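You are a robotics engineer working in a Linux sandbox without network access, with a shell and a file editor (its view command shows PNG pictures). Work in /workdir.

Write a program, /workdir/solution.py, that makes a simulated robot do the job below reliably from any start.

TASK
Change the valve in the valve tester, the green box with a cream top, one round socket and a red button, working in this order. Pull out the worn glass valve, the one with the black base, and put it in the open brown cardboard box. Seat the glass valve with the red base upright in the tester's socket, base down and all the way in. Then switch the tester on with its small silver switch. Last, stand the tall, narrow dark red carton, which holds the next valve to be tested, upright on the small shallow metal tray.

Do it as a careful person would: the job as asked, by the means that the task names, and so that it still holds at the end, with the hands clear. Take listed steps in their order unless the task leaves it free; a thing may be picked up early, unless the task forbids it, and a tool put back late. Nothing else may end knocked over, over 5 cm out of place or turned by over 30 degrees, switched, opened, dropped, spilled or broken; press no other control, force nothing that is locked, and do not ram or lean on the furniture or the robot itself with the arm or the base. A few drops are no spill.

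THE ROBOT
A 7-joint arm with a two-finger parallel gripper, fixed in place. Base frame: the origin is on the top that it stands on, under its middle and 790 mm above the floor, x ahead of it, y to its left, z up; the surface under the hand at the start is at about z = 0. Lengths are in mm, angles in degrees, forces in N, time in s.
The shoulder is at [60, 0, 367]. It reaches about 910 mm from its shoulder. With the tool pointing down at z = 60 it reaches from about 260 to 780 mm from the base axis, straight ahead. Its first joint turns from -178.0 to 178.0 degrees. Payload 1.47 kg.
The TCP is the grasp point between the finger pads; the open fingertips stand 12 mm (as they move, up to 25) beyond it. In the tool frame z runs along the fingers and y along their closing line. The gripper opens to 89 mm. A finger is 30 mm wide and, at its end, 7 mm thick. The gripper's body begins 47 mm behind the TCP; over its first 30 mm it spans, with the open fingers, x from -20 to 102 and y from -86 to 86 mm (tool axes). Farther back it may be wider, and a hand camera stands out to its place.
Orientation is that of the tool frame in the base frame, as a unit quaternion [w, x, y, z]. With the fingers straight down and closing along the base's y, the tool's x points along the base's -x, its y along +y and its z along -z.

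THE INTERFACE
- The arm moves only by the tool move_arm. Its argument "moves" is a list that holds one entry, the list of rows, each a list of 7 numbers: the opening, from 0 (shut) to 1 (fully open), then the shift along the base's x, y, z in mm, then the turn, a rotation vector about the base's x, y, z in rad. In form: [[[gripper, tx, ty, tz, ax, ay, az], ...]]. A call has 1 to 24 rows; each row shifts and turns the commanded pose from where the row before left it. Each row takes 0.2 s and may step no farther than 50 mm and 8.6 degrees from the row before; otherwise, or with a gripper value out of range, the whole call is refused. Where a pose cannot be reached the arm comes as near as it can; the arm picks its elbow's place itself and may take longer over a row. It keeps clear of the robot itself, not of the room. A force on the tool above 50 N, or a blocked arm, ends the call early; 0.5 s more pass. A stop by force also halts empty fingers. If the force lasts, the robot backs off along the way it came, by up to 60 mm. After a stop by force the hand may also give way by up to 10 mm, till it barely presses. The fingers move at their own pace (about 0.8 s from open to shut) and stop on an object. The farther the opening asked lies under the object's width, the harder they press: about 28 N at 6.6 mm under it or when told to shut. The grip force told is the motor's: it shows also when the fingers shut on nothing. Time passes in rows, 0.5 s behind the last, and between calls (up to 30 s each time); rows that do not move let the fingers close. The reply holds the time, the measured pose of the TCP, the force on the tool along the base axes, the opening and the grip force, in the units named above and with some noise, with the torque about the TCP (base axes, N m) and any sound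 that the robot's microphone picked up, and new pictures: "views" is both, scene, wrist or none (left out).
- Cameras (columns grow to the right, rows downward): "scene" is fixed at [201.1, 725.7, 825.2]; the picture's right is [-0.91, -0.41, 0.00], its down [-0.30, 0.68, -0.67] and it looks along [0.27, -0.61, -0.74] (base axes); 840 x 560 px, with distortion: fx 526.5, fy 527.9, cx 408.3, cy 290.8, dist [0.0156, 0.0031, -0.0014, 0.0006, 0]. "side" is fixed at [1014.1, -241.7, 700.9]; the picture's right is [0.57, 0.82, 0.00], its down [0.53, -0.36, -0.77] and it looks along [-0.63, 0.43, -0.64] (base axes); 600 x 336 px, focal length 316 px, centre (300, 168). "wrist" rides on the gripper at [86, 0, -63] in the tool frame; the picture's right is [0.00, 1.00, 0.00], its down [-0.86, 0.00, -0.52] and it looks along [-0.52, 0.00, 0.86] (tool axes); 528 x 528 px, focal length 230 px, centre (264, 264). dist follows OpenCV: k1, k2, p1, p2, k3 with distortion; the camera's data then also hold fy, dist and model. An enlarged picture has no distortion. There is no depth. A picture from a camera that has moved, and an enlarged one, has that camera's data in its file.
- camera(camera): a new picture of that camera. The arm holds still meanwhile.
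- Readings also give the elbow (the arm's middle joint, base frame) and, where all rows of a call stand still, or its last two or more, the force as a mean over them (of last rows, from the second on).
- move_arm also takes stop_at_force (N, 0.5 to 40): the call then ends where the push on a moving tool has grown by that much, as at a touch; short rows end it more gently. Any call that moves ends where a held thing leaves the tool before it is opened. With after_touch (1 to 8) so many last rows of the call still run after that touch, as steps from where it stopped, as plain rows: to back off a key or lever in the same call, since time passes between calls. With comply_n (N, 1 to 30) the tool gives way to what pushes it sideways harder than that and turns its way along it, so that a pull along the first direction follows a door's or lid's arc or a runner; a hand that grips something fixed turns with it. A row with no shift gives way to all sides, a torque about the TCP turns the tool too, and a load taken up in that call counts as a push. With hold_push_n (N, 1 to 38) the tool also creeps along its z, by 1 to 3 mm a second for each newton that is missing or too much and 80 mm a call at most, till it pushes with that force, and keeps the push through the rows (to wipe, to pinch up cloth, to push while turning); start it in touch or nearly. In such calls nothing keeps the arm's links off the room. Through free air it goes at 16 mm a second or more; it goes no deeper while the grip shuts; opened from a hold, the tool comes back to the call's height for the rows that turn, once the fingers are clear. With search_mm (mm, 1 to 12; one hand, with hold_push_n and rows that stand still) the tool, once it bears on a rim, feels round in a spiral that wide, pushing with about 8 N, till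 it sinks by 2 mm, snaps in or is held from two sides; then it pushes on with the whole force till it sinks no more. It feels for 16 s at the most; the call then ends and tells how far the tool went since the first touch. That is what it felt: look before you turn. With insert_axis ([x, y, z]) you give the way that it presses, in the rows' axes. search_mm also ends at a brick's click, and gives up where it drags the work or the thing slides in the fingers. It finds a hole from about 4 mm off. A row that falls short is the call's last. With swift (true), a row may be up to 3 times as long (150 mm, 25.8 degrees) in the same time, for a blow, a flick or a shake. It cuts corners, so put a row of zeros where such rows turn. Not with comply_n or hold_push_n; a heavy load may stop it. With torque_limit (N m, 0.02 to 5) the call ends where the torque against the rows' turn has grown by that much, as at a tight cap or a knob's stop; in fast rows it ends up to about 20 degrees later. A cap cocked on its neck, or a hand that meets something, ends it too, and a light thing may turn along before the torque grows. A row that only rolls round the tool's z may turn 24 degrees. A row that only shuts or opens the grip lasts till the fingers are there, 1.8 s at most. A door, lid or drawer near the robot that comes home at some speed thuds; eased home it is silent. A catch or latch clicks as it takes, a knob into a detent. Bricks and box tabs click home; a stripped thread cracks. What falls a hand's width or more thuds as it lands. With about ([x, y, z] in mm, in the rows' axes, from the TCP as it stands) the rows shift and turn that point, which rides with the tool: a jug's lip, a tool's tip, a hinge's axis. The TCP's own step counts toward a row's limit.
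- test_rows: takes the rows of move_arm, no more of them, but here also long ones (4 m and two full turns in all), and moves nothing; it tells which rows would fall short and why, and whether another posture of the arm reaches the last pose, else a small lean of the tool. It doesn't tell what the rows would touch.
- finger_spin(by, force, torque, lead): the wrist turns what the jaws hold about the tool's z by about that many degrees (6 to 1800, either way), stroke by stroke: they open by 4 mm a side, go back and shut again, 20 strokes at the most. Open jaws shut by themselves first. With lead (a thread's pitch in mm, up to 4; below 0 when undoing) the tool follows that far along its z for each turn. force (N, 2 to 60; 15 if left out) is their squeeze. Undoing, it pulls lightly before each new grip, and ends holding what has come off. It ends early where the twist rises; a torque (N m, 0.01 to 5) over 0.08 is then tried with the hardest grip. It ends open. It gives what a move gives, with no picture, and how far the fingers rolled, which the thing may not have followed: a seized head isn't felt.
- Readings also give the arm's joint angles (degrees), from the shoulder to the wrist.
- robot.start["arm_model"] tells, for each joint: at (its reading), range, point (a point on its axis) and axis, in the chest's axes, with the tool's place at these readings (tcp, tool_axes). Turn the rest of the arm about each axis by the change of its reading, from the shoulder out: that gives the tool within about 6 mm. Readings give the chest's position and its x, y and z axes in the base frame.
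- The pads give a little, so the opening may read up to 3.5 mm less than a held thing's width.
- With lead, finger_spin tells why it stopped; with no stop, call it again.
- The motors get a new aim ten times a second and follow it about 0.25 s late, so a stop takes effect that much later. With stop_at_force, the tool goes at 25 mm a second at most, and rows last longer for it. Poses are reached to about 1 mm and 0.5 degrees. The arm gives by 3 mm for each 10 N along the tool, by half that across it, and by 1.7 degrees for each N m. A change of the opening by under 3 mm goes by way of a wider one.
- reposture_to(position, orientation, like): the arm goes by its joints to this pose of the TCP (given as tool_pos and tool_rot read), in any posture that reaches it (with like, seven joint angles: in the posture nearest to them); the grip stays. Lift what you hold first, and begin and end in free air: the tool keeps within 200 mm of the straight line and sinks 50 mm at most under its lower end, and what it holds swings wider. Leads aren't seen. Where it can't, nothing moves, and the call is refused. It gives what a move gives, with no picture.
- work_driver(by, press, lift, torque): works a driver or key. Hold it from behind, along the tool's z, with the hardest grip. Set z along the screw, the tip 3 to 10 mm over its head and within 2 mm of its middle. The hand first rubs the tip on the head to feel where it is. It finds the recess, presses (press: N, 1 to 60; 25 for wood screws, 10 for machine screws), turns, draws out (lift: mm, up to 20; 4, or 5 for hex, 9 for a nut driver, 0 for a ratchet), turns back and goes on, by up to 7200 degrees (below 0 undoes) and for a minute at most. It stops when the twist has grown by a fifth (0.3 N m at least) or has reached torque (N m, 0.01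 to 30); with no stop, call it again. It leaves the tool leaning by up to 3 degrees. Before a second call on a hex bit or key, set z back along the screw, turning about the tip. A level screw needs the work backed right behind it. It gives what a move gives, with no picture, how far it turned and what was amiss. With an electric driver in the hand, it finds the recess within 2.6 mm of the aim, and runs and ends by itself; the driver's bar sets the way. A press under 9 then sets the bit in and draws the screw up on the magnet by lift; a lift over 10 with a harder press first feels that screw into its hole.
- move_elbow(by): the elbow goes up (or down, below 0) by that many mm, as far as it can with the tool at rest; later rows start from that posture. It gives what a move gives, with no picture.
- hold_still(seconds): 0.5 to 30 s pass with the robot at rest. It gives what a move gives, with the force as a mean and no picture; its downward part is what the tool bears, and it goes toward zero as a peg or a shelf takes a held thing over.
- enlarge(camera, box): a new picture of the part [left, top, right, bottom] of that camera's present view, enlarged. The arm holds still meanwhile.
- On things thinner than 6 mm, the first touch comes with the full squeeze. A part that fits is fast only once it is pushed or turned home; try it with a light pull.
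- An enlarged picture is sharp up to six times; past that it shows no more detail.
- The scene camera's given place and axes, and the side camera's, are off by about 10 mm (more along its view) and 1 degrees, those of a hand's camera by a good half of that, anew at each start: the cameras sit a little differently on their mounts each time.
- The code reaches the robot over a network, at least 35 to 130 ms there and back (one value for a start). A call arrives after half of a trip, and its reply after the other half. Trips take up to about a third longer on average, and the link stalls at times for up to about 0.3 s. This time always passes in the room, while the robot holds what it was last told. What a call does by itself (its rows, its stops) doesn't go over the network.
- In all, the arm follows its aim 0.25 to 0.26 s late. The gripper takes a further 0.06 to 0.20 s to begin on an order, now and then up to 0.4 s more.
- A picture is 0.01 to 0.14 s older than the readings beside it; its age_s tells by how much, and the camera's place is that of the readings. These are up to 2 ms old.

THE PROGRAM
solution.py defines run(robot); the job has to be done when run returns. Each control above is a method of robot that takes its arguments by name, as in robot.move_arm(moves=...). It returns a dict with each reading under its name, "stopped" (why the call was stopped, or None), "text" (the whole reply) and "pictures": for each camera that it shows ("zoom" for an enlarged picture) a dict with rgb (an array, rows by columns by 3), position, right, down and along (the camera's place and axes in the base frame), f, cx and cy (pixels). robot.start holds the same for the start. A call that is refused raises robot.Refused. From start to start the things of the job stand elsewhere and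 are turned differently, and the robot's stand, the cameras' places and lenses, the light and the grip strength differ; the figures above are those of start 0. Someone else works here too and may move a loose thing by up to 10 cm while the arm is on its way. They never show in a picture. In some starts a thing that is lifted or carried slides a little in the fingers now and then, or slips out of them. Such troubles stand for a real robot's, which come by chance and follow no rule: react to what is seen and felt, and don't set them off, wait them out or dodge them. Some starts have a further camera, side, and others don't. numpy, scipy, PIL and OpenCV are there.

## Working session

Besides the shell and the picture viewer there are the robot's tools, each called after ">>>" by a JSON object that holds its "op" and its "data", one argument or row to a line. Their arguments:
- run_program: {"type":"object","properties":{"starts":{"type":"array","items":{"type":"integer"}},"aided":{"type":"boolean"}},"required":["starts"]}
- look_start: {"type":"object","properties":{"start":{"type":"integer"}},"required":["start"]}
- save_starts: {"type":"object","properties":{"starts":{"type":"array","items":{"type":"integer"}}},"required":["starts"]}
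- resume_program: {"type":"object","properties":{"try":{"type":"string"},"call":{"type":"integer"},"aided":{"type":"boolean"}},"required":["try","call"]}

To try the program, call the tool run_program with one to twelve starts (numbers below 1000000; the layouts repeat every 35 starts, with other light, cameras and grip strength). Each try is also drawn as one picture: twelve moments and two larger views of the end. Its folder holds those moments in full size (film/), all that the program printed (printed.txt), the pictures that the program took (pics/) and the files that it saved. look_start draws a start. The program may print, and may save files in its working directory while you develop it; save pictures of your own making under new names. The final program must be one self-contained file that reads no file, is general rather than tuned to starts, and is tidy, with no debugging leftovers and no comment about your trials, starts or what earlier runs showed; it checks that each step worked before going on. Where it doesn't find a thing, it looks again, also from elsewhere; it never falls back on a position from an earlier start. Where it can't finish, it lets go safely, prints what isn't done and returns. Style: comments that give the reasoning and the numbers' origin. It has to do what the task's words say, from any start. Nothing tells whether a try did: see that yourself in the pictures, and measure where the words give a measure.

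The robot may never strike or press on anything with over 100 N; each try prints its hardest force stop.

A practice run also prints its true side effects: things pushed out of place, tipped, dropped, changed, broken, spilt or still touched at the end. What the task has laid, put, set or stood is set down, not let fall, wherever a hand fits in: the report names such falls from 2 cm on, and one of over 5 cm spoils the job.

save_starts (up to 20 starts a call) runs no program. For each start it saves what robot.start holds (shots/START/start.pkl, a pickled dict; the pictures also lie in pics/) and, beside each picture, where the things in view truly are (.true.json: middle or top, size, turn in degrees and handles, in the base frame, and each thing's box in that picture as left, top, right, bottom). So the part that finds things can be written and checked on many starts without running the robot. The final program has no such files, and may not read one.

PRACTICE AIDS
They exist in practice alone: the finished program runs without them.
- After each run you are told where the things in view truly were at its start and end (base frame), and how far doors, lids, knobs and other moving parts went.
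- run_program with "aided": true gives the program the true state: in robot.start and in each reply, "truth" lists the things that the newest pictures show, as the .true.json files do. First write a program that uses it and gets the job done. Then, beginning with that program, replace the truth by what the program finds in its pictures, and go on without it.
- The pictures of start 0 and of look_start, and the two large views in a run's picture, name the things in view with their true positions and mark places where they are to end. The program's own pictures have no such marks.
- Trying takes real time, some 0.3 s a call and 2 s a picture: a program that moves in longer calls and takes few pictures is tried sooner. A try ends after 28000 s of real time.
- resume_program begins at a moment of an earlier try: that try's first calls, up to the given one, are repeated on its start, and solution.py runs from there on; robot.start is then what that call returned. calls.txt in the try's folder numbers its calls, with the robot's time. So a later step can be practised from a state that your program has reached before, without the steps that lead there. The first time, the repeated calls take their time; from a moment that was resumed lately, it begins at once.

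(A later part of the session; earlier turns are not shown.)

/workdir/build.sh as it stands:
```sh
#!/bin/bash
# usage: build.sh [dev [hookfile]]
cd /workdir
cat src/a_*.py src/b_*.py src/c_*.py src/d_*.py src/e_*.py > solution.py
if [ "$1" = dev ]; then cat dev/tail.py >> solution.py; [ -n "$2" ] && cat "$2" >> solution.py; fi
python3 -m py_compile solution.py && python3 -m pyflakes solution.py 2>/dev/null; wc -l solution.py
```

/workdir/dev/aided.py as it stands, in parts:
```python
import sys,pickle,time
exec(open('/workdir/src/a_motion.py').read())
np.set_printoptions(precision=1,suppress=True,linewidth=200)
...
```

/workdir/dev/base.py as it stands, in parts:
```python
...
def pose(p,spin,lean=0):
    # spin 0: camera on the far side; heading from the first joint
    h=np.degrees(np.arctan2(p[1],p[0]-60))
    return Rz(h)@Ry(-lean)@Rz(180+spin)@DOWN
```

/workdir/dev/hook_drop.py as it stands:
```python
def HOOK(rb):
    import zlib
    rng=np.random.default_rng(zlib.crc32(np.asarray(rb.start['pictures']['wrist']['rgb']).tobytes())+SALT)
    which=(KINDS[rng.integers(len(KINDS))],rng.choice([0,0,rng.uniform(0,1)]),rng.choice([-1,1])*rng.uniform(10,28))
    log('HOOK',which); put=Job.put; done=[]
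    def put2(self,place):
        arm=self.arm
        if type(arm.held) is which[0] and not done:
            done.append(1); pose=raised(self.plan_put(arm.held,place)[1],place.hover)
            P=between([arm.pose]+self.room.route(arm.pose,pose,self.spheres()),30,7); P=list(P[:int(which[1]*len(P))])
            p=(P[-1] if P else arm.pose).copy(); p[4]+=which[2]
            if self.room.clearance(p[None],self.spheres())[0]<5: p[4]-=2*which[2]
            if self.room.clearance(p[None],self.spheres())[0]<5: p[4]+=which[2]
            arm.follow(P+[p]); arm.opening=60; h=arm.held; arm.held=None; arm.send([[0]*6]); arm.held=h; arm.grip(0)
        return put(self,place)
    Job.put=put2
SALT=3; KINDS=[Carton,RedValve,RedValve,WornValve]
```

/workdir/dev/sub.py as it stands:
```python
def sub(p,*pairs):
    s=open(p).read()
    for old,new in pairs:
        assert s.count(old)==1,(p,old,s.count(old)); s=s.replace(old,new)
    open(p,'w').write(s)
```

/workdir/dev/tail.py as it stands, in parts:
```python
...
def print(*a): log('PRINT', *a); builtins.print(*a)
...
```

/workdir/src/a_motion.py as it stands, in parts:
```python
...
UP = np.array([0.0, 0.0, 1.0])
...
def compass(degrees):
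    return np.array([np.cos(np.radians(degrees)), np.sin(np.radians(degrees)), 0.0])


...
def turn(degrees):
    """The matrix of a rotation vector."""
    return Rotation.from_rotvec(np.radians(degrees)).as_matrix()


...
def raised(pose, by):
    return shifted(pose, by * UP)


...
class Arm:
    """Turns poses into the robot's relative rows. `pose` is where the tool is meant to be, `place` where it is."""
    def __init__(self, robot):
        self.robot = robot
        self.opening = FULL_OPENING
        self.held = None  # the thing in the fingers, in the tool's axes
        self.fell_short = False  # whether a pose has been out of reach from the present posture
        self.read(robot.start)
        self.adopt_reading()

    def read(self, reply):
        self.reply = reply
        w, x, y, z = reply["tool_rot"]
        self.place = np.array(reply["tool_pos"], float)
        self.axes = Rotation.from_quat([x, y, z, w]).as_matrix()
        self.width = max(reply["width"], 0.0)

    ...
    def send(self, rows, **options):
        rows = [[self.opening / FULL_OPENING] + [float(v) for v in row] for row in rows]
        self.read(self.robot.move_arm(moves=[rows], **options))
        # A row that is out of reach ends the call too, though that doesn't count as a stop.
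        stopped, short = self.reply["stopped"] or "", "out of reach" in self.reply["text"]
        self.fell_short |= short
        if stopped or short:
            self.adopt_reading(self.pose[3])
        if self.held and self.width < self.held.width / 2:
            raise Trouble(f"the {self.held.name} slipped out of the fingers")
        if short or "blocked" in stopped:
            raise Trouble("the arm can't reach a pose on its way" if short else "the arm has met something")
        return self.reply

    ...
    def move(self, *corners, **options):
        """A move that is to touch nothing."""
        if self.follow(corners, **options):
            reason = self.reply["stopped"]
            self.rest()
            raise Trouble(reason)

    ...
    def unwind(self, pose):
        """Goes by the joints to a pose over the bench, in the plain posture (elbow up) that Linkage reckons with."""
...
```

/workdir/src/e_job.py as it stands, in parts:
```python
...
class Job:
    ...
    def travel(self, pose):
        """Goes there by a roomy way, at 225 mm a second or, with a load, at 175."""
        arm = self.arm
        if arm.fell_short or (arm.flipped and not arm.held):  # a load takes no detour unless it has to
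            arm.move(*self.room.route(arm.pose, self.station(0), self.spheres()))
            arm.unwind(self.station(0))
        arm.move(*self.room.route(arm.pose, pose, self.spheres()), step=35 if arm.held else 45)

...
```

>>> {"op": "resume_program", "data": {
  "try": "026_start256",
  "call": 210,
  "aided": true
}}

```text
start 256: the program ran to its end; ended at 435 s after 4 calls; force stops 0; side effects: valvebox tipped; picture: runs/027_start256/film.png
truly, at the start (base frame, mm): power valve middle [732.0, -53.0, 105.0], turned -45.0 degrees; mailing carton middle [397.0, 440.0, 50.0], turned -83.0 degrees; power valve middle [565.0, 297.0, 41.0], turned -151.0 degrees; valve tester socket top [732.0, -53.0, 63.0], turned -135.0 degrees; valve tester power switch middle [753.0, 68.0, 72.0], turned to -0.0 degrees (shut 0.0, open 50.0); boxed power valve middle [559.0, 75.0, 48.0], turned -60.0 degrees; parts tray middle [667.0, 130.0, 7.0], turned -53.0 degrees; metronome pendulum catch middle [446.0, 148.0, 202.0], turned to -0.0 degrees (shut 0.0, open 70.0); metronome pendulum middle [440.0, 154.0, 131.0], turned to 0.0 degrees (shut -28.0, open 28.0); soldering iron middle [412.0, 13.0, 43.0], turned -135.0 degrees; soldering station power switch middle [577.0, -155.0, 64.0], turned to -0.0 degrees (shut 0.0, open 50.0); metronome middle [471.0, 123.0, 105.0], turned -135.0 degrees; metronome winding key middle [424.0, 71.0, 40.0], turned to -0.0 degrees (shut 0.0, open 360.0); soldering station heat knob middle [527.0, -209.0, 62.0], turned to 0.0 degrees (shut 0.0, open 270.0); solder wire dispenser middle [371.0, -102.0, 31.0], turned -135.0 degrees; jack plug with its wire hooked on middle [235.0, -128.0, 88.0], turned -135.0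 degrees
truly, at the end (base frame, mm): power valve middle [400.0, 436.0, 47.0], turned 46.0 degrees; mailing carton middle [397.0, 440.0, 50.0], turned -83.0 degrees; power valve middle [733.0, -54.0, 105.0], turned 145.0 degrees; valve tester socket top [732.0, -53.0, 63.0], turned -135.0 degrees; valve tester power switch middle [760.0, 60.0, 72.0], turned to 50.0 degrees (shut 0.0, open 50.0); boxed power valve middle [505.0, 37.0, 20.0], turned -43.0 degrees; parts tray middle [667.0, 130.0, 7.0], turned -53.0 degrees; metronome pendulum catch middle [447.0, 149.0, 202.0], turned to -0.0 degrees (shut 0.0, open 70.0); metronome pendulum middle [441.0, 155.0, 131.0], turned to 0.1 degrees (shut -28.0, open 28.0); valve tester test button middle [714.0, 36.0, 63.0], slid to -0.0 (shut 0.0, open 2.0); metronome middle [472.0, 124.0, 105.0], turned -135.0 degrees; metronome winding key middle [424.0, 72.0, 40.0], turned to 0.0 degrees (shut 0.0, open 360.0); valve tester middle [735.0, -14.0, 39.0], turned -135.0 degrees; soldering iron middle [412.0, 13.0, 43.0], turned -135.0 degrees; soldering iron cord middle [581.0, -77.0, 11.0]; soldering station power switch middle [577.0, -155.0, 64.0], turned to -0.0 degrees (shut 0.0, open 50.0)
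truly, parts that move: valve tester power switch turns from 0 (shut) to 50 (open) degrees: -0 at the start, -0 to 50 on the way, 50 at the end; metronome pendulum catch turns from 0 (shut) to 70 (open) degrees: -0 at the start, -0 to -0 on the way, -0 at the end; metronome pendulum turns from -28 (shut) to 28 (open) degrees: 0 at the start, -0.4 to 0.1 on the way, 0.1 at the end; soldering station power switch turns from 0 (shut) to 50 (open) degrees: -0 at the start, -0 to -0 on the way, -0 at the end; metronome winding key turns from 0 (shut) to 360 (open) degrees: -0 at the start, -0 to -0 on the way, 0 at the end; soldering station heat knob turns from 0 (shut) to 270 (open) degrees: 0 at the start, 0 to 0 on the way, 0 at the end; valve tester test button slides from 0 (shut) to 2 (open) mm: -0 at the start, -0 to -0 on the way, -0 at the end; battery meter test button slides from 0 (shut) to 2 (open) mm: -0 at the start, -0 to -0 on the way, -0 at the end
[616.   63.3 193.3 -27.5  11.2] [42.4, 88.7, -101.6, 74.1, -87.8, -90.2, 175.8]
the arm has met something [606.7  63.8 232.  -25.9  11. ] [43.1, 85.0, -103.1, 75.7, -90.3, -93.0, 172.7]
the arm has met something [602.4  65.9 233.7 -25.1  10.3] [43.8, 83.8, -101.7, 76.4, -92.1, -92.6, 171.6]
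the arm has met something [598.9  65.  235.2 -24.5  10.3] [44.8, 82.5, -100.5, 77.8, -93.8, -91.6, 170.3]
the arm has met something [595.1  67.8 237.9 -23.5   9.9] [45.7, 80.5, -98.6, 79.1, -95.7, -90.4, 168.9]
```

```bash
cd /workdir && cat > dev/hook_stuck.py <<'EOF'
def _run(robot):
    arm=Arm(robot); arm.opening=0.0; print(arm.pose, robot.start['joint angles'])
    sh=np.array([60.,0,0]); st=np.append(sh+380*compass(-6)+350*UP,[-6,25])
    for k in range(2):
        try:
            if abs(arm.reply['joint angles'][6])>170: arm.read(robot.move_elbow(by=300)); print('elbow',arm.reply['joint angles'],arm.reply['elbow'],arm.reply['stopped'])
            arm.move(raised(arm.pose,max(0,290-arm.pose[2])),st,step=35); print('there',arm.reply['joint angles'])
            arm.unwind(st); print('unwound',arm.pose,arm.reply['joint angles'],arm.width); break
        except Trouble as e: print(e,arm.pose,arm.reply['joint angles'])
def run(robot): _run(robot)
EOF
./build.sh dev dev/hook_stuck.py
```

```text
1756 solution.py
```

>>> {"op": "resume_program", "data": {
  "try": "026_start256",
  "call": 210,
  "aided": true
}}

```text
start 256: the program ran to its end; ended at 434 s after 4 calls; force stops 0; side effects: valvebox tipped; picture: runs/028_start256/film.png
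truly, at the start (base frame, mm): power valve middle [732.0, -53.0, 105.0], turned -45.0 degrees; mailing carton middle [397.0, 440.0, 50.0], turned -83.0 degrees; power valve middle [565.0, 297.0, 41.0], turned -151.0 degrees; valve tester socket top [732.0, -53.0, 63.0], turned -135.0 degrees; valve tester power switch middle [753.0, 68.0, 72.0], turned to -0.0 degrees (shut 0.0, open 50.0); boxed power valve middle [559.0, 75.0, 48.0], turned -60.0 degrees; parts tray middle [667.0, 130.0, 7.0], turned -53.0 degrees; metronome pendulum catch middle [446.0, 148.0, 202.0], turned to -0.0 degrees (shut 0.0, open 70.0); metronome pendulum middle [440.0, 154.0, 131.0], turned to 0.0 degrees (shut -28.0, open 28.0); soldering iron middle [412.0, 13.0, 43.0], turned -135.0 degrees; soldering station power switch middle [577.0, -155.0, 64.0], turned to -0.0 degrees (shut 0.0, open 50.0); metronome middle [471.0, 123.0, 105.0], turned -135.0 degrees; metronome winding key middle [424.0, 71.0, 40.0], turned to -0.0 degrees (shut 0.0, open 360.0); soldering station heat knob middle [527.0, -209.0, 62.0], turned to 0.0 degrees (shut 0.0, open 270.0); solder wire dispenser middle [371.0, -102.0, 31.0], turned -135.0 degrees; jack plug with its wire hooked on middle [235.0, -128.0, 88.0], turned -135.0 degrees
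truly, at the end (base frame, mm): power valve middle [400.0, 436.0, 47.0], turned 46.0 degrees; mailing carton middle [397.0, 440.0, 50.0], turned -83.0 degrees; power valve middle [733.0, -54.0, 105.0], turned 145.0 degrees; valve tester socket top [732.0, -53.0, 63.0], turned -135.0 degrees; valve tester power switch middle [760.0, 60.0, 72.0], turned to 50.0 degrees (shut 0.0, open 50.0); boxed power valve middle [505.0, 37.0, 20.0], turned -43.0 degrees; parts tray middle [667.0, 130.0, 7.0], turned -53.0 degrees; metronome pendulum catch middle [447.0, 149.0, 202.0], turned to -0.0 degrees (shut 0.0, open 70.0); valve tester test button middle [714.0, 36.0, 63.0], slid to -0.0 (shut 0.0, open 2.0); metronome pendulum middle [441.0, 155.0, 131.0], turned to 0.1 degrees (shut -28.0, open 28.0); metronome middle [472.0, 124.0, 105.0], turned -135.0 degrees; valve tester middle [735.0, -14.0, 39.0], turned -135.0 degrees; soldering iron cord middle [581.0, -77.0, 11.0]; metronome winding key middle [424.0, 72.0, 40.0], turned to 0.0 degrees (shut 0.0, open 360.0); soldering iron middle [412.0, 13.0, 43.0], turned -135.0 degrees; soldering station power switch middle [577.0, -155.0, 64.0], turned to -0.0 degrees (shut 0.0, open 50.0)
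truly, parts that move: valve tester power switch turns from 0 (shut) to 50 (open) degrees: -0 at the start, -0 to 50 on the way, 50 at the end; metronome pendulum catch turns from 0 (shut) to 70 (open) degrees: -0 at the start, -0 to -0 on the way, -0 at the end; metronome pendulum turns from -28 (shut) to 28 (open) degrees: 0 at the start, 0 to 0.1 on the way, 0.1 at the end; soldering station power switch turns from 0 (shut) to 50 (open) degrees: -0 at the start, -0 to -0 on the way, -0 at the end; metronome winding key turns from 0 (shut) to 360 (open) degrees: -0 at the start, -0 to -0 on the way, 0 at the end; soldering station heat knob turns from 0 (shut) to 270 (open) degrees: 0 at the start, 0 to 0 on the way, 0 at the end; valve tester test button slides from 0 (shut) to 2 (open) mm: -0 at the start, -0 to -0 on the way, -0 at the end
[616.   63.3 193.3 -27.5  11.2] [42.4, 88.7, -101.6, 74.1, -87.8, -90.2, 175.8]
elbow [43.0, 84.8, -96.7, 74.3, -92.6, -86.6, 175.5] [310.0, 159.1, 399.7] None
the arm can't reach a pose on its way [614.4  63.  229.9 -27.3  11.6] [41.9, 85.1, -103.0, 73.3, -90.0, -92.3, 175.5]
elbow [42.4, 83.6, -100.9, 73.5, -92.1, -90.8, 175.4] [309.7, 157.3, 408.7] None
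the arm can't reach a pose on its way [609.8  63.6 230.5 -27.3  10.5] [41.8, 85.5, -103.5, 73.1, -89.9, -93.7, 175.5]
```

```bash
cd /workdir && python3 - <<'EOF'
import sys; sys.path.insert(0,'dev')
from sub import sub
sub('src/a_motion.py',
('''        self.fell_short = False  # whether a pose has been out of reach from the present posture
''',''),
('''        self.fell_short |= short
''',''),
('''        self.fell_short = False
''',''))
sub('src/e_job.py',
("""        if arm.fell_short or (arm.flipped and not arm.held):  # a load takes no detour unless it has to
""","""        # A flipped wrist leaves the last joint some 40 degrees to turn. Within that, a load is spared the detour.
        if arm.flipped and not (arm.held and abs(pose[3] - arm.pose[3]) < 30):
"""))
EOF
./build.sh dev dev/hook_stuck.py; diff <(cat tmp/src_025/*.py) <(cat src/*.py)
```

```text
1754 solution.py
275a276
>             self.mishaps.append(nodes[-1])
1083c1084
<                           for back in (15, 25, 35, 50, 65) for below in (half - 3.5, 4)])
---
>                           for back in (15, 25, *range(35, self.size[2] - 10, 15)) for below in (half - 3.5, 4)])
1200a1202
>     slopes = (0, 20, -20)  # flat, or with either end on something as low as the tray's rim
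1241,1243c1243,1249
<         """All along, it is 0.3 to 0.7 darker than the bench beside it; only its middle line may shine."""
<         dark = np.array([[self.shows(plan, darkness, z, aside) for aside in (-24, -10, 10, 24)] for z in (10, 40, 65)])
<         contrast = dark[:, 1:3].mean(1) - dark[:, ::3].min(1)
---
>         """All along, it is 0.3 to 0.7 darker than the bench beside it, or in the box as much less like card.
> 
>         Only its middle line may shine, so that is left out.
>         """
>         dark, card = np.array([[[self.shows(plan, feature, z, aside) for aside in (-24, -10, 10, 24)]
>                                 for z in (10, 40, 65)] for feature in (darkness, cardboard)])
>         contrast = np.maximum(dark[:, 1:3].mean(1) - dark[:, ::3].min(1), card[:, ::3].min(1) - card[:, 1:3].mean(1))
1273a1280
>         self.slipped = False  # whether the thing of the present step has just fallen from the fingers
1288c1295,1296
<         if arm.flipped and not arm.held:
---
>         # A flipped wrist leaves the last joint some 40 degrees to turn. Within that, a load is spared the detour.
>         if arm.flipped and not (arm.held and abs(pose[3] - arm.pose[3]) < 30):
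1298c1306
<             arm.held = None
---
>             arm.held, self.slipped = None, True
1381a1390,1392
>         # Where the map has had something all along, a faint outline is more likely that of a look-alike.
>         if thing and last and np.percentile(self.room.heights[thing.covers(GROUND, 0)], 75) > 10:
>             thing = thing if thing.fitted(plan.open_views(thing))[1] > 0.65 else None
1414c1425,1426
<                     # Its flanks show how it is rolled and which end is its top.
---
>                     # Its flanks show how it is rolled and which end is its top; only then does it count as found.
>                     self.forget(kind)
1569c1581,1583
<             if place.holds(thing):
---
>             pose, slipped, self.slipped = self.plan_take(thing, place)[1], self.slipped, False
>             # What has merely fallen into its place is set down anew, if the hand can get at it.
>             if place.holds(thing) and (pose is None or not slipped):
1571d1584
<             pose = self.plan_take(thing, place)[1]
```

>>> {"op": "resume_program", "data": {
  "try": "026_start256",
  "call": 209,
  "aided": true
}}

```text
start 256: the program ran to its end; ended at 432 s after 4 calls; force stops 0; side effects: valvebox tipped; picture: runs/029_start256/film.png
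truly, at the start (base frame, mm): power valve middle [732.0, -53.0, 105.0], turned -45.0 degrees; mailing carton middle [397.0, 440.0, 50.0], turned -83.0 degrees; power valve middle [565.0, 297.0, 41.0], turned -151.0 degrees; valve tester socket top [732.0, -53.0, 63.0], turned -135.0 degrees; valve tester power switch middle [753.0, 68.0, 72.0], turned to -0.0 degrees (shut 0.0, open 50.0); boxed power valve middle [559.0, 75.0, 48.0], turned -60.0 degrees; parts tray middle [667.0, 130.0, 7.0], turned -53.0 degrees; metronome pendulum catch middle [446.0, 148.0, 202.0], turned to -0.0 degrees (shut 0.0, open 70.0); metronome pendulum middle [440.0, 154.0, 131.0], turned to 0.0 degrees (shut -28.0, open 28.0); soldering iron middle [412.0, 13.0, 43.0], turned -135.0 degrees; soldering station power switch middle [577.0, -155.0, 64.0], turned to -0.0 degrees (shut 0.0, open 50.0); metronome middle [471.0, 123.0, 105.0], turned -135.0 degrees; metronome winding key middle [424.0, 71.0, 40.0], turned to -0.0 degrees (shut 0.0, open 360.0); soldering station heat knob middle [527.0, -209.0, 62.0], turned to 0.0 degrees (shut 0.0, open 270.0); solder wire dispenser middle [371.0, -102.0, 31.0], turned -135.0 degrees; jack plug with its wire hooked on middle [235.0, -128.0, 88.0], turned -135.0 degrees
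truly, at the end (base frame, mm): power valve middle [400.0, 436.0, 47.0], turned 46.0 degrees; mailing carton middle [397.0, 440.0, 50.0], turned -83.0 degrees; power valve middle [733.0, -54.0, 105.0], turned 145.0 degrees; valve tester socket top [732.0, -53.0, 63.0], turned -135.0 degrees; valve tester power switch middle [760.0, 60.0, 72.0], turned to 50.0 degrees (shut 0.0, open 50.0); boxed power valve middle [505.0, 37.0, 20.0], turned -43.0 degrees; parts tray middle [667.0, 130.0, 7.0], turned -53.0 degrees; metronome pendulum catch middle [447.0, 149.0, 202.0], turned to -0.0 degrees (shut 0.0, open 70.0); metronome pendulum middle [441.0, 155.0, 131.0], turned to 0.1 degrees (shut -28.0, open 28.0); soldering iron middle [412.0, 13.0, 43.0], turned -135.0 degrees; metronome winding key middle [424.0, 72.0, 40.0], turned to 0.0 degrees (shut 0.0, open 360.0); metronome middle [472.0, 124.0, 105.0], turned -135.0 degrees; soldering station power switch middle [577.0, -155.0, 64.0], turned to -0.0 degrees (shut 0.0, open 50.0); solder wire dispenser middle [371.0, -102.0, 31.0], turned -135.0 degrees; soldering station heat knob middle [527.0, -209.0, 62.0], turned to 0.0 degrees (shut 0.0, open 270.0); jack plug with its wire hooked on middle [235.0, -128.0, 88.0], turned -135.0 degrees
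truly, parts that move: valve tester power switch turns from 0 (shut) to 50 (open) degrees: -0 at the start, -0 to 50 on the way, 50 at the end; metronome pendulum catch turns from 0 (shut) to 70 (open) degrees: -0 at the start, -0 to -0 on the way, -0 at the end; metronome pendulum turns from -28 (shut) to 28 (open) degrees: 0 at the start, -0.4 to 0.1 on the way, 0.1 at the end; soldering station power switch turns from 0 (shut) to 50 (open) degrees: -0 at the start, -0 to -0 on the way, -0 at the end; metronome winding key turns from 0 (shut) to 360 (open) degrees: -0 at the start, -0 to -0 on the way, 0 at the end; soldering station heat knob turns from 0 (shut) to 270 (open) degrees: 0 at the start, 0 to 0 on the way, 0 at the end; valve tester test button slides from 0 (shut) to 2 (open) mm: -0 at the start, -0 to -0 on the way, -0 at the end; battery meter test button slides from 0 (shut) to 2 (open) mm: -0 at the start, -0 to -0 on the way, -0 at the end
[601.5  41.3 200.    4.5  24. ] [38.5, 38.1, -52.5, 102.5, -124.2, -38.6, 133.5]
there [97.5, 26.3, -124.9, 126.4, -140.4, -50.6, 139.2]
unwound [438.6 -40.1 349.9  -6.   25.3] [-22.2, -37.8, 15.7, 154.2, 16.8, 38.0, -12.6] 0.1
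```

```bash
cd /workdir && ./build.sh dev dev/hook_drop.py
```

```text
1761 solution.py
```

>>> {"op": "run_program", "data": {
  "starts": [222,256,246,249,253,259,263,264],
  "aided": true
}}

```text
start 222: the program ran to its end; ended at 418 s after 201 calls; force stops 0; side effects: valve was dropped, not set down; power valve was let fall 13 cm into its place; picture: runs/030_start222/film.png
truly, at the start (base frame, mm): power valve middle [732.0, -53.0, 105.0], turned -45.0 degrees; mailing carton middle [395.0, 467.0, 50.0], turned 51.0 degrees; power valve middle [365.0, 207.0, 41.0], turned 146.0 degrees; valve tester socket top [732.0, -53.0, 63.0], turned -135.0 degrees; valve tester power switch middle [753.0, 68.0, 72.0], turned to -0.0 degrees (shut 0.0, open 50.0); boxed power valve middle [551.0, 200.0, 48.0], turned 162.0 degrees; parts tray middle [631.0, 146.0, 7.0], turned 36.0 degrees; metronome pendulum catch middle [446.0, 148.0, 202.0], turned to -0.0 degrees (shut 0.0, open 70.0); metronome pendulum middle [440.0, 154.0, 131.0], turned to 0.0 degrees (shut -28.0, open 28.0); metronome middle [471.0, 123.0, 105.0], turned -135.0 degrees; metronome winding key middle [424.0, 71.0, 40.0], turned to -0.0 degrees (shut 0.0, open 360.0); soldering iron middle [412.0, 13.0, 43.0], turned -135.0 degrees; jack plug with its wire hooked on middle [235.0, -128.0, 88.0], turned -135.0 degrees; solder wire dispenser middle [371.0, -102.0, 31.0], turned -135.0 degrees; spring vice sprung jaw middle [218.0, -135.0, 77.0], slid to 0.5 (shut 0.0, open 16.0)
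truly, at the end (base frame, mm): power valve middle [419.0, 414.0, 47.0], turned 74.0 degrees; mailing carton middle [395.0, 467.0, 50.0], turned 51.0 degrees; power valve middle [731.0, -54.0, 105.0], turned 73.0 degrees; valve tester socket top [732.0, -53.0, 63.0], turned -135.0 degrees; valve tester power switch middle [760.0, 60.0, 72.0], turned to 50.0 degrees (shut 0.0, open 50.0); boxed power valve middle [630.0, 147.0, 50.0], turned 124.0 degrees; parts tray middle [631.0, 146.0, 7.0], turned 36.0 degrees; metronome pendulum catch middle [446.0, 148.0, 202.0], turned to -0.0 degrees (shut 0.0, open 70.0); metronome pendulum middle [440.0, 154.0, 131.0], turned to 0.0 degrees (shut -28.0, open 28.0); metronome middle [471.0, 123.0, 105.0], turned -135.0 degrees; metronome winding key middle [424.0, 71.0, 40.0], turned to -0.0 degrees (shut 0.0, open 360.0); soldering iron middle [412.0, 13.0, 43.0], turned -135.0 degrees; valve tester test button middle [714.0, 36.0, 63.0], slid to -0.0 (shut 0.0, open 2.0); radio microphone pack middle [650.0, 290.0, 28.0], turned -135.0 degrees; battery meter test button middle [724.0, 229.0, 29.0], slid to -0.0 (shut 0.0, open 2.0); radio microphone pack middle [597.0, 343.0, 28.0], turned -135.0 degrees
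truly, parts that move: valve tester power switch turns from 0 (shut) to 50 (open) degrees: -0 at the start, -0 to 50 on the way, 50 at the end; metronome pendulum catch turns from 0 (shut) to 70 (open) degrees: -0 at the start, -0 to -0 on the way, -0 at the end; metronome pendulum turns from -28 (shut) to 28 (open) degrees: 0 at the start, 0 to 0 on the way, 0 at the end; metronome winding key turns from 0 (shut) to 360 (open) degrees: -0 at the start, -0 to -0 on the way, -0 at the end; spring vice sprung jaw slides from 0 (shut) to 16 (open) mm: 0.5 at the start, 0.5 to 0.5 on the way, 0.5 at the end; soldering station power switch turns from 0 (shut) to 50 (open) degrees: -0 at the start, -0 to -0 on the way, -0 at the end; soldering station heat knob turns from 0 (shut) to 270 (open) degrees: 0 at the start, 0 to 0 on the way, 0 at the end; valve tester test button slides from 0 (shut) to 2 (open) mm: -0 at the start, -0 to -0 on the way, -0 at the end
Trying again: the valve with the black base slipped out of the fingers
Trying again: the valve with the black base is no longer where it was
All steps are done.

start 256: the program ran to its end; ended at 316 s after 154 calls; force stops 0; side effects: none; picture: runs/030_start256/film.png
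truly, at the start (base frame, mm): power valve middle [732.0, -53.0, 105.0], turned -45.0 degrees; mailing carton middle [397.0, 440.0, 50.0], turned -83.0 degrees; power valve middle [565.0, 297.0, 41.0], turned -151.0 degrees; valve tester socket top [732.0, -53.0, 63.0], turned -135.0 degrees; valve tester power switch middle [753.0, 68.0, 72.0], turned to -0.0 degrees (shut 0.0, open 50.0); boxed power valve middle [559.0, 75.0, 48.0], turned -60.0 degrees; parts tray middle [667.0, 130.0, 7.0], turned -53.0 degrees; metronome pendulum catch middle [446.0, 148.0, 202.0], turned to -0.0 degrees (shut 0.0, open 70.0); metronome pendulum middle [440.0, 154.0, 131.0], turned to 0.0 degrees (shut -28.0, open 28.0); soldering iron middle [412.0, 13.0, 43.0], turned -135.0 degrees; soldering station power switch middle [577.0, -155.0, 64.0], turned to -0.0 degrees (shut 0.0, open 50.0); metronome middle [471.0, 123.0, 105.0], turned -135.0 degrees; metronome winding key middle [424.0, 71.0, 40.0], turned to -0.0 degrees (shut 0.0, open 360.0); soldering station heat knob middle [527.0, -209.0, 62.0], turned to 0.0 degrees (shut 0.0, open 270.0); solder wire dispenser middle [371.0, -102.0, 31.0], turned -135.0 degrees; jack plug with its wire hooked on middle [235.0, -128.0, 88.0], turned -135.0 degrees
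truly, at the end (base frame, mm): power valve middle [400.0, 435.0, 47.0], turned 44.0 degrees; mailing carton middle [397.0, 440.0, 50.0], turned -83.0 degrees; power valve middle [732.0, -53.0, 105.0], turned 144.0 degrees; valve tester socket top [732.0, -53.0, 63.0], turned -135.0 degrees; valve tester power switch middle [760.0, 60.0, 72.0], turned to 50.0 degrees (shut 0.0, open 50.0); boxed power valve middle [665.0, 130.0, 50.0], turned -57.0 degrees; parts tray middle [667.0, 130.0, 7.0], turned -53.0 degrees; metronome pendulum catch middle [446.0, 148.0, 202.0], turned to -0.0 degrees (shut 0.0, open 70.0); metronome pendulum middle [440.0, 154.0, 131.0], turned to -0.0 degrees (shut -28.0, open 28.0); metronome middle [471.0, 123.0, 105.0], turned -135.0 degrees; metronome winding key middle [424.0, 71.0, 40.0], turned to -0.0 degrees (shut 0.0, open 360.0); soldering iron middle [412.0, 13.0, 43.0], turned -135.0 degrees; valve tester test button middle [714.0, 36.0, 63.0], slid to -0.0 (shut 0.0, open 2.0); radio microphone pack middle [650.0, 290.0, 28.0], turned -135.0 degrees; battery meter test button middle [724.0, 229.0, 29.0], slid to -0.0 (shut 0.0, open 2.0); radio microphone pack middle [597.0, 343.0, 28.0], turned -135.0 degrees
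truly, parts that move: valve tester power switch turns from 0 (shut) to 50 (open) degrees: -0 at the start, -0 to 50 on the way, 50 at the end; metronome pendulum catch turns from 0 (shut) to 70 (open) degrees: -0 at the start, -0 to -0 on the way, -0 at the end; metronome pendulum turns from -28 (shut) to 28 (open) degrees: 0 at the start, 0 to 0 on the way, -0 at the end; soldering station power switch turns from 0 (shut) to 50 (open) degrees: -0 at the start, -0 to -0 on the way, -0 at the end; metronome winding key turns from 0 (shut) to 360 (open) degrees: -0 at the start, -0 to -0 on the way, -0 at the end; soldering station heat knob turns from 0 (shut) to 270 (open) degrees: 0 at the start, 0 to 0 on the way, 0 at the end; valve tester test button slides from 0 (shut) to 2 (open) mm: -0 at the start, -0 to -0 on the way, -0 at the end; battery meter test button slides from 0 (shut) to 2 (open) mm: -0 at the start, -0 to -0 on the way, -0 at the end
Trying again: the dark red carton slipped out of the fingers
All steps are done.

start 246: the program ran to its end; ended at 315 s after 160 calls; force stops 0; side effects: none; picture: runs/030_start246/film.png
truly, at the start (base frame, mm): power valve middle [732.0, -53.0, 105.0], turned -45.0 degrees; mailing carton middle [430.0, 479.0, 50.0], turned -64.0 degrees; power valve middle [322.0, 342.0, 41.0], turned 58.0 degrees; valve tester socket top [732.0, -53.0, 63.0], turned -135.0 degrees; valve tester power switch middle [753.0, 68.0, 72.0], turned to -0.0 degrees (shut 0.0, open 50.0); boxed power valve middle [593.0, 221.0, 48.0], turned -59.0 degrees; parts tray middle [691.0, 161.0, 7.0], turned -42.0 degrees; metronome pendulum catch middle [446.0, 148.0, 202.0], turned to -0.0 degrees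 (shut 0.0, open 70.0); metronome pendulum middle [441.0, 153.0, 131.0], turned to 0.0 degrees (shut -28.0, open 28.0); metronome middle [471.0, 123.0, 105.0], turned -135.0 degrees; metronome winding key middle [424.0, 70.0, 40.0], turned to -0.0 degrees (shut 0.0, open 360.0); radio microphone pack middle [598.0, 343.0, 28.0], turned -135.0 degrees; soldering iron middle [412.0, 12.0, 43.0], turned -135.0 degrees; radio microphone pack middle [651.0, 290.0, 28.0], turned -135.0 degrees; radio microphone pack middle [647.0, 392.0, 28.0], turned -135.0 degrees
truly, at the end (base frame, mm): power valve middle [432.0, 504.0, 47.0], turned 47.0 degrees; mailing carton middle [430.0, 479.0, 50.0], turned -64.0 degrees; power valve middle [732.0, -52.0, 105.0], turned 161.0 degrees; valve tester socket top [732.0, -53.0, 63.0], turned -135.0 degrees; valve tester power switch middle [760.0, 60.0, 72.0], turned to 50.0 degrees (shut 0.0, open 50.0); boxed power valve middle [690.0, 161.0, 50.0], turned -46.0 degrees; parts tray middle [691.0, 161.0, 7.0], turned -42.0 degrees; metronome pendulum catch middle [446.0, 148.0, 202.0], turned to -0.0 degrees (shut 0.0, open 70.0); metronome pendulum middle [441.0, 154.0, 131.0], turned to 0.0 degrees (shut -28.0, open 28.0); metronome middle [471.0, 123.0, 105.0], turned -135.0 degrees; metronome winding key middle [424.0, 70.0, 40.0], turned to -0.0 degrees (shut 0.0, open 360.0); soldering iron middle [414.0, 15.0, 43.0], turned -136.0 degrees; valve tester test button middle [714.0, 35.0, 63.0], slid to -0.0 (shut 0.0, open 2.0); radio microphone pack middle [651.0, 290.0, 28.0], turned -135.0 degrees; battery meter test button middle [724.0, 229.0, 29.0], slid to -0.0 (shut 0.0, open 2.0); radio microphone pack middle [598.0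, 343.0, 28.0], turned -135.0 degrees
truly, parts that move: valve tester power switch turns from 0 (shut) to 50 (open) degrees: -0 at the start, -0 to 50 on the way, 50 at the end; metronome pendulum catch turns from 0 (shut) to 70 (open) degrees: -0 at the start, -0 to -0 on the way, -0 at the end; metronome pendulum turns from -28 (shut) to 28 (open) degrees: 0 at the start, 0 to 0 on the way, 0 at the end; metronome winding key turns from 0 (shut) to 360 (open) degrees: -0 at the start, -0 to -0 on the way, -0 at the end; soldering station power switch turns from 0 (shut) to 50 (open) degrees: -0 at the start, -0 to -0 on the way, -0 at the end; soldering station heat knob turns from 0 (shut) to 270 (open) degrees: 0 at the start, 0 to 0 on the way, 0 at the end; valve tester test button slides from 0 (shut) to 2 (open) mm: -0 at the start, -0 to -0 on the way, -0 at the end; battery meter test button slides from 0 (shut) to 2 (open) mm: -0 at the start, -0 to -0 on the way, -0 at the end
Trying again: the cardboard box has shifted
Trying again: the valve with the red base slipped out of the fingers
Trying again: the valve tester is no longer where it was
All steps are done.

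start 249: the program ran to its end; ended at 280 s after 152 calls; force stops 0; side effects: none; picture: runs/030_start249/film.png
truly, at the start (base frame, mm): power valve middle [734.0, -90.0, 101.0], turned -99.0 degrees; mailing carton middle [603.0, 615.0, 50.0], turned 41.0 degrees; power valve middle [578.0, 74.0, 41.0], turned 134.0 degrees; valve tester socket top [697.0, -88.0, 63.0], turned -135.0 degrees; valve tester power switch middle [717.0, 32.0, 72.0], turned to -0.0 degrees (shut 0.0, open 50.0); boxed power valve middle [411.0, 328.0, 48.0], turned 43.0 degrees; parts tray middle [655.0, 125.0, 7.0], turned -42.0 degrees; metronome pendulum catch middle [410.0, 113.0, 202.0], turned to -0.0 degrees (shut 0.0, open 70.0); metronome pendulum middle [405.0, 118.0, 131.0], turned to 0.0 degrees (shut -28.0, open 28.0); metronome middle [436.0, 88.0, 105.0], turned -135.0 degrees; metronome winding key middle [389.0, 35.0, 40.0], turned to -0.0 degrees (shut 0.0, open 360.0); soldering iron middle [377.0, -23.0, 43.0], turned -135.0 degrees; jack plug with its wire hooked on middle [200.0, -163.0, 88.0], turned -135.0 degrees; solder wire dispenser middle [336.0, -138.0, 31.0], turned -135.0 degrees; soldering station power switch middle [541.0, -190.0, 64.0], turned to -0.0 degrees (shut 0.0, open 50.0); spring vice sprung jaw middle [183.0, -171.0, 77.0], slid to 0.5 (shut 0.0, open 16.0)
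truly, at the end (base frame, mm): power valve middle [571.0, 592.0, 47.0], turned -52.0 degrees; mailing carton middle [603.0, 615.0, 50.0], turned 41.0 degrees; power valve middle [698.0, -88.0, 105.0], turned 123.0 degrees; valve tester socket top [697.0, -88.0, 63.0], turned -135.0 degrees; valve tester power switch middle [725.0, 25.0, 72.0], turned to 50.0 degrees (shut 0.0, open 50.0); boxed power valve middle [656.0, 126.0, 50.0], turned -38.0 degrees; parts tray middle [655.0, 125.0, 7.0], turned -42.0 degrees; metronome pendulum catch middle [410.0, 113.0, 202.0], turned to -0.0 degrees (shut 0.0, open 70.0); metronome pendulum middle [405.0, 118.0, 131.0], turned to 0.0 degrees (shut -28.0, open 28.0); metronome middle [436.0, 88.0, 105.0], turned -135.0 degrees; valve tester test button middle [679.0, 0.0, 63.0], slid to -0.0 (shut 0.0, open 2.0); metronome winding key middle [389.0, 35.0, 40.0], turned to -0.0 degrees (shut 0.0, open 360.0); radio microphone pack middle [615.0, 255.0, 28.0], turned -135.0 degrees; battery meter test button middle [689.0, 194.0, 29.0], slid to -0.0 (shut 0.0, open 2.0); radio microphone pack middle [562.0, 308.0, 28.0], turned -135.0 degrees; soldering iron middle [377.0, -23.0, 43.0], turned -135.0 degrees
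truly, parts that move: valve tester power switch turns from 0 (shut) to 50 (open) degrees: -0 at the start, -0 to 50 on the way, 50 at the end; metronome pendulum catch turns from 0 (shut) to 70 (open) degrees: -0 at the start, -0 to -0 on the way, -0 at the end; metronome pendulum turns from -28 (shut) to 28 (open) degrees: 0 at the start, 0 to 0 on the way, 0 at the end; metronome winding key turns from 0 (shut) to 360 (open) degrees: -0 at the start, -0 to -0 on the way, -0 at the end; soldering station power switch turns from 0 (shut) to 50 (open) degrees: -0 at the start, -0 to -0 on the way, -0 at the end; spring vice sprung jaw slides from 0 (shut) to 16 (open) mm: 0.5 at the start, 0.5 to 0.5 on the way, 0.5 at the end; soldering station heat knob turns from 0 (shut) to 270 (open) degrees: 0 at the start, 0 to 0 on the way, 0 at the end; valve tester test button slides from 0 (shut) to 2 (open) mm: -0 at the start, -0 to -0 on the way, -0 at the end
Trying again: the dark red carton slipped out of the fingers
All steps are done.

start 253: the program ran to its end; ended at 408 s after 207 calls; force stops 0; side effects: none; picture: runs/030_start253/film.png
truly, at the start (base frame, mm): power valve middle [697.0, -88.0, 105.0], turned -45.0 degrees; mailing carton middle [359.0, 411.0, 50.0], turned -43.0 degrees; power valve middle [432.0, 237.0, 41.0], turned 122.0 degrees; valve tester socket top [697.0, -88.0, 63.0], turned -135.0 degrees; valve tester power switch middle [717.0, 32.0, 72.0], turned to -0.0 degrees (shut 0.0, open 50.0); boxed power valve middle [569.0, 148.0, 48.0], turned 88.0 degrees; parts tray middle [646.0, 92.0, 7.0], turned 45.0 degrees; metronome pendulum catch middle [410.0, 113.0, 202.0], turned to -0.0 degrees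 (shut 0.0, open 70.0); metronome pendulum middle [405.0, 118.0, 131.0], turned to 0.0 degrees (shut -28.0, open 28.0); radio microphone pack middle [562.0, 308.0, 28.0], turned -135.0 degrees; radio microphone pack middle [612.0, 357.0, 28.0], turned -135.0 degrees; metronome middle [436.0, 88.0, 105.0], turned -135.0 degrees; radio microphone pack middle [615.0, 255.0, 28.0], turned -135.0 degrees; radio microphone pack middle [665.0, 304.0, 28.0], turned -135.0 degrees; yellow test lead second plug middle [671.0, 411.0, 8.0], turned -137.0 degrees; metronome winding key middle [389.0, 35.0, 40.0], turned to -0.0 degrees (shut 0.0, open 360.0)
truly, at the end (base frame, mm): power valve middle [364.0, 411.0, 47.0], turned 46.0 degrees; mailing carton middle [359.0, 411.0, 50.0], turned -43.0 degrees; power valve middle [698.0, -86.0, 105.0], turned 164.0 degrees; valve tester socket top [697.0, -88.0, 63.0], turned -135.0 degrees; valve tester power switch middle [725.0, 25.0, 72.0], turned to 50.0 degrees (shut 0.0, open 50.0); boxed power valve middle [646.0, 90.0, 50.0], turned 49.0 degrees; parts tray middle [646.0, 92.0, 7.0], turned 45.0 degrees; metronome pendulum catch middle [410.0, 113.0, 202.0], turned to -0.0 degrees (shut 0.0, open 70.0); metronome pendulum middle [405.0, 118.0, 131.0], turned to 0.0 degrees (shut -28.0, open 28.0); metronome middle [436.0, 88.0, 105.0], turned -135.0 degrees; valve tester test button middle [679.0, 0.0, 63.0], slid to -0.0 (shut 0.0, open 2.0); radio microphone pack middle [615.0, 255.0, 28.0], turned -135.0 degrees; metronome winding key middle [389.0, 35.0, 40.0], turned to -0.0 degrees (shut 0.0, open 360.0); battery meter test button middle [689.0, 194.0, 29.0], slid to -0.0 (shut 0.0, open 2.0); radio microphone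 pack middle [562.0, 308.0, 28.0], turned -135.0 degrees; soldering iron middle [377.0, -23.0, 43.0], turned -135.0 degrees
truly, parts that move: valve tester power switch turns from 0 (shut) to 50 (open) degrees: -0 at the start, -0 to 50 on the way, 50 at the end; metronome pendulum catch turns from 0 (shut) to 70 (open) degrees: -0 at the start, -0 to -0 on the way, -0 at the end; metronome pendulum turns from -28 (shut) to 28 (open) degrees: 0 at the start, 0 to 0 on the way, 0 at the end; metronome winding key turns from 0 (shut) to 360 (open) degrees: -0 at the start, -0 to -0 on the way, -0 at the end; soldering station power switch turns from 0 (shut) to 50 (open) degrees: -0 at the start, -0 to -0 on the way, -0 at the end; soldering station heat knob turns from 0 (shut) to 270 (open) degrees: 0 at the start, 0 to 0 on the way, 0 at the end; valve tester test button slides from 0 (shut) to 2 (open) mm: -0 at the start, -0 to -0 on the way, -0 at the end; battery meter test button slides from 0 (shut) to 2 (open) mm: -0 at the start, -0 to -0 on the way, -0 at the end
Trying again: the valve with the red base slipped out of the fingers
All steps are done.

start 259: the program ran to its end; ended at 347 s after 174 calls; force stops 0; side effects: none; picture: runs/030_start259/film.png
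truly, at the start (base frame, mm): power valve middle [732.0, -53.0, 105.0], turned -45.0 degrees; mailing carton middle [503.0, 521.0, 50.0], turned -122.0 degrees; power valve middle [532.0, 38.0, 41.0], turned 120.0 degrees; valve tester socket top [732.0, -53.0, 63.0], turned -135.0 degrees; valve tester power switch middle [753.0, 68.0, 72.0], turned to -0.0 degrees (shut 0.0, open 50.0); boxed power valve middle [435.0, 299.0, 48.0], turned 48.0 degrees; parts tray middle [667.0, 161.0, 7.0], turned -152.0 degrees; fume extractor fan wheel middle [432.0, -346.0, 115.0], turned to 0.0 degrees (shut 0.0, open 360.0); soldering station heat knob middle [527.0, -209.0, 62.0], turned to 0.0 degrees (shut 0.0, open 270.0); metronome pendulum catch middle [446.0, 148.0, 202.0], turned to -0.0 degrees (shut 0.0, open 70.0); jack plug with its wire hooked on middle [235.0, -128.0, 88.0], turned -135.0 degrees; soldering station power switch middle [577.0, -155.0, 64.0], turned to -0.0 degrees (shut 0.0, open 50.0); solder wire dispenser middle [371.0, -102.0, 31.0], turned -135.0 degrees; spring vice sprung jaw middle [218.0, -135.0, 77.0], slid to 0.5 (shut 0.0, open 16.0); fume extractor middle [431.0, -346.0, 101.0], turned -135.0 degrees; soldering iron middle [412.0, 13.0, 43.0], turned -135.0 degrees
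truly, at the end (base frame, mm): power valve middle [507.0, 513.0, 47.0], turned 1.0 degrees; mailing carton middle [503.0, 521.0, 50.0], turned -122.0 degrees; power valve middle [734.0, -52.0, 105.0], turned 37.0 degrees; valve tester socket top [732.0, -53.0, 63.0], turned -135.0 degrees; valve tester power switch middle [760.0, 60.0, 72.0], turned to 50.0 degrees (shut 0.0, open 50.0); boxed power valve middle [669.0, 162.0, 50.0], turned 25.0 degrees; parts tray middle [668.0, 161.0, 7.0], turned -152.0 degrees; metronome pendulum catch middle [446.0, 148.0, 202.0], turned to -0.0 degrees (shut 0.0, open 70.0); metronome pendulum middle [440.0, 154.0, 131.0], turned to 0.0 degrees (shut -28.0, open 28.0); metronome middle [471.0, 123.0, 105.0], turned -135.0 degrees; metronome winding key middle [424.0, 71.0, 40.0], turned to -0.0 degrees (shut 0.0, open 360.0); soldering iron middle [412.0, 13.0, 43.0], turned -135.0 degrees; valve tester test button middle [714.0, 36.0, 63.0], slid to -0.0 (shut 0.0, open 2.0); radio microphone pack middle [650.0, 290.0, 28.0], turned -135.0 degrees; battery meter test button middle [724.0, 229.0, 29.0], slid to -0.0 (shut 0.0, open 2.0); radio microphone pack middle [597.0, 343.0, 28.0], turned -135.0 degrees
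truly, parts that move: valve tester power switch turns from 0 (shut) to 50 (open) degrees: -0 at the start, -0 to 50 on the way, 50 at the end; fume extractor fan wheel turns from 0 (shut) to 360 (open) degrees: 0 at the start, 0 to 0 on the way, 0 at the end; soldering station heat knob turns from 0 (shut) to 270 (open) degrees: 0 at the start, 0 to 0 on the way, 0 at the end; metronome pendulum catch turns from 0 (shut) to 70 (open) degrees: -0 at the start, -0 to -0 on the way, -0 at the end; soldering station power switch turns from 0 (shut) to 50 (open) degrees: -0 at the start, -0 to -0 on the way, -0 at the end; spring vice sprung jaw slides from 0 (shut) to 16 (open) mm: 0.5 at the start, 0.5 to 0.5 on the way, 0.5 at the end; metronome pendulum turns from -28 (shut) to 28 (open) degrees: 0 at the start, 0 to 0 on the way, 0 at the end; metronome winding key turns from 0 (shut) to 360 (open) degrees: -0 at the start, -0 to -0 on the way, -0 at the end
Trying again: the valve with the red base slipped out of the fingers
All steps are done.

start 263: the program ran to its end; ended at 380 s after 184 calls; force stops 0; side effects: none; picture: runs/030_start263/film.png
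truly, at the start (base frame, mm): power valve middle [732.0, -53.0, 105.0], turned -45.0 degrees; mailing carton middle [452.0, 504.0, 50.0], turned 87.0 degrees; power valve middle [527.0, 257.0, 41.0], turned -14.0 degrees; valve tester socket top [732.0, -53.0, 63.0], turned -135.0 degrees; valve tester power switch middle [753.0, 68.0, 72.0], turned to -0.0 degrees (shut 0.0, open 50.0); boxed power valve middle [604.0, 112.0, 48.0], turned 52.0 degrees; parts tray middle [691.0, 161.0, 7.0], turned -42.0 degrees; fume extractor fan wheel middle [432.0, -346.0, 115.0], turned to 0.0 degrees (shut 0.0, open 360.0); fume extractor middle [431.0, -346.0, 101.0], turned -135.0 degrees; soldering station heat knob middle [527.0, -209.0, 62.0], turned to 0.0 degrees (shut 0.0, open 270.0); fume extractor power switch middle [423.0, -274.0, 17.0], turned to -0.0 degrees (shut 0.0, open 50.0); soldering station power switch middle [577.0, -155.0, 64.0], turned to -0.0 degrees (shut 0.0, open 50.0); soldering station middle [566.0, -212.0, 48.0], turned -135.0 degrees; cable tag printer power switch middle [281.0, -411.0, 87.0], turned to -0.0 degrees (shut 0.0, open 50.0); solder wire dispenser middle [371.0, -102.0, 31.0], turned -135.0 degrees; fume extractor cord middle [506.0, -412.0, 9.0]
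truly, at the end (base frame, mm): power valve middle [454.0, 494.0, 47.0], turned 41.0 degrees; mailing carton middle [452.0, 504.0, 50.0], turned 87.0 degrees; power valve middle [733.0, -53.0, 105.0], turned 147.0 degrees; valve tester socket top [732.0, -53.0, 63.0], turned -135.0 degrees; valve tester power switch middle [760.0, 60.0, 72.0], turned to 50.0 degrees (shut 0.0, open 50.0); boxed power valve middle [691.0, 160.0, 50.0], turned 134.0 degrees; parts tray middle [691.0, 161.0, 7.0], turned -42.0 degrees; metronome pendulum catch middle [446.0, 148.0, 202.0], turned to -0.0 degrees (shut 0.0, open 70.0); metronome pendulum middle [440.0, 154.0, 131.0], turned to 0.0 degrees (shut -28.0, open 28.0); metronome middle [471.0, 123.0, 105.0], turned -135.0 degrees; metronome winding key middle [424.0, 71.0, 40.0], turned to -0.0 degrees (shut 0.0, open 360.0); soldering iron middle [412.0, 13.0, 43.0], turned -135.0 degrees; valve tester test button middle [714.0, 36.0, 63.0], slid to -0.0 (shut 0.0, open 2.0); radio microphone pack middle [650.0, 290.0, 28.0], turned -135.0 degrees; battery meter test button middle [724.0, 229.0, 29.0], slid to -0.0 (shut 0.0, open 2.0); radio microphone pack middle [597.0, 343.0, 28.0], turned -135.0 degrees
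truly, parts that move: valve tester power switch turns from 0 (shut) to 50 (open) degrees: -0 at the start, -0 to 50 on the way, 50 at the end; fume extractor fan wheel turns from 0 (shut) to 360 (open) degrees: 0 at the start, 0 to 0 on the way, 0 at the end; soldering station heat knob turns from 0 (shut) to 270 (open) degrees: 0 at the start, 0 to 0 on the way, 0 at the end; fume extractor power switch turns from 0 (shut) to 50 (open) degrees: -0 at the start, -0 to -0 on the way, -0 at the end; soldering station power switch turns from 0 (shut) to 50 (open) degrees: -0 at the start, -0 to -0 on the way, -0 at the end; cable tag printer power switch turns from 0 (shut) to 50 (open) degrees: -0 at the start, -0 to -0 on the way, -0 at the end; metronome pendulum catch turns from 0 (shut) to 70 (open) degrees: -0 at the start, -0 to -0 on the way, -0 at the end; metronome pendulum turns from -28 (shut) to 28 (open) degrees: 0 at the start, 0 to 0 on the way, 0 at the end
Trying again: the valve with the red base slipped out of the fingers
All steps are done.

start 264: the program ran to its end; ended at 342 s after 166 calls; force stops 0; side effects: none; picture: runs/030_start264/film.png
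truly, at the start (base frame, mm): power valve middle [769.0, -51.0, 101.0], turned 10.0 degrees; mailing carton middle [382.0, 464.0, 50.0], turned 49.0 degrees; power valve middle [621.0, 109.0, 41.0], turned -92.0 degrees; valve tester socket top [732.0, -53.0, 63.0], turned -135.0 degrees; valve tester power switch middle [753.0, 68.0, 72.0], turned to -0.0 degrees (shut 0.0, open 50.0); boxed power valve middle [444.0, 265.0, 48.0], turned -79.0 degrees; parts tray middle [691.0, 161.0, 7.0], turned -42.0 degrees; metronome pendulum catch middle [446.0, 148.0, 202.0], turned to -0.0 degrees (shut 0.0, open 70.0); metronome pendulum middle [440.0, 154.0, 131.0], turned to 0.0 degrees (shut -28.0, open 28.0)
truly, at the end (base frame, mm): power valve middle [365.0, 466.0, 47.0], turned 91.0 degrees; mailing carton middle [382.0, 464.0, 50.0], turned 49.0 degrees; power valve middle [732.0, -52.0, 105.0], turned -35.0 degrees; valve tester socket top [732.0, -53.0, 63.0], turned -135.0 degrees; valve tester power switch middle [760.0, 60.0, 72.0], turned to 50.0 degrees (shut 0.0, open 50.0); boxed power valve middle [690.0, 161.0, 50.0], turned -135.0 degrees; parts tray middle [691.0, 161.0, 7.0], turned -42.0 degrees; metronome pendulum catch middle [446.0, 148.0, 202.0], turned to -0.0 degrees (shut 0.0, open 70.0); metronome pendulum middle [440.0, 154.0, 131.0], turned to 0.0 degrees (shut -28.0, open 28.0); metronome middle [471.0, 123.0, 105.0], turned -135.0 degrees; metronome winding key middle [424.0, 71.0, 40.0], turned to -0.0 degrees (shut 0.0, open 360.0); soldering iron middle [412.0, 13.0, 43.0], turned -135.0 degrees; valve tester test button middle [714.0, 36.0, 63.0], slid to -0.0 (shut 0.0, open 2.0); radio microphone pack middle [650.0, 290.0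, 28.0], turned -135.0 degrees; battery meter test button middle [724.0, 229.0, 29.0], slid to -0.0 (shut 0.0, open 2.0); radio microphone pack middle [597.0, 343.0, 28.0], turned -135.0 degrees
truly, parts that move: valve tester power switch turns from 0 (shut) to 50 (open) degrees: -0 at the start, -0 to 50 on the way, 50 at the end; metronome pendulum catch turns from 0 (shut) to 70 (open) degrees: -0 at the start, -0 to -0 on the way, -0 at the end; metronome pendulum turns from -28 (shut) to 28 (open) degrees: 0 at the start, 0 to 0 on the way, 0 at the end; metronome winding key turns from 0 (shut) to 360 (open) degrees: -0 at the start, -0 to -0 on the way, -0 at the end; soldering station power switch turns from 0 (shut) to 50 (open) degrees: -0 at the start, -0 to -0 on the way, -0 at the end; soldering station heat knob turns from 0 (shut) to 270 (open) degrees: 0 at the start, 0 to 0 on the way, 0 at the end; valve tester test button slides from 0 (shut) to 2 (open) mm: -0 at the start, -0 to -0 on the way, -0 at the end; battery meter test button slides from 0 (shut) to 2 (open) mm: -0 at the start, -0 to -0 on the way, -0 at the end
Trying again: the valve with the red base slipped out of the fingers
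Trying again: the fingers didn't get the valve with the red base
All steps are done.
```

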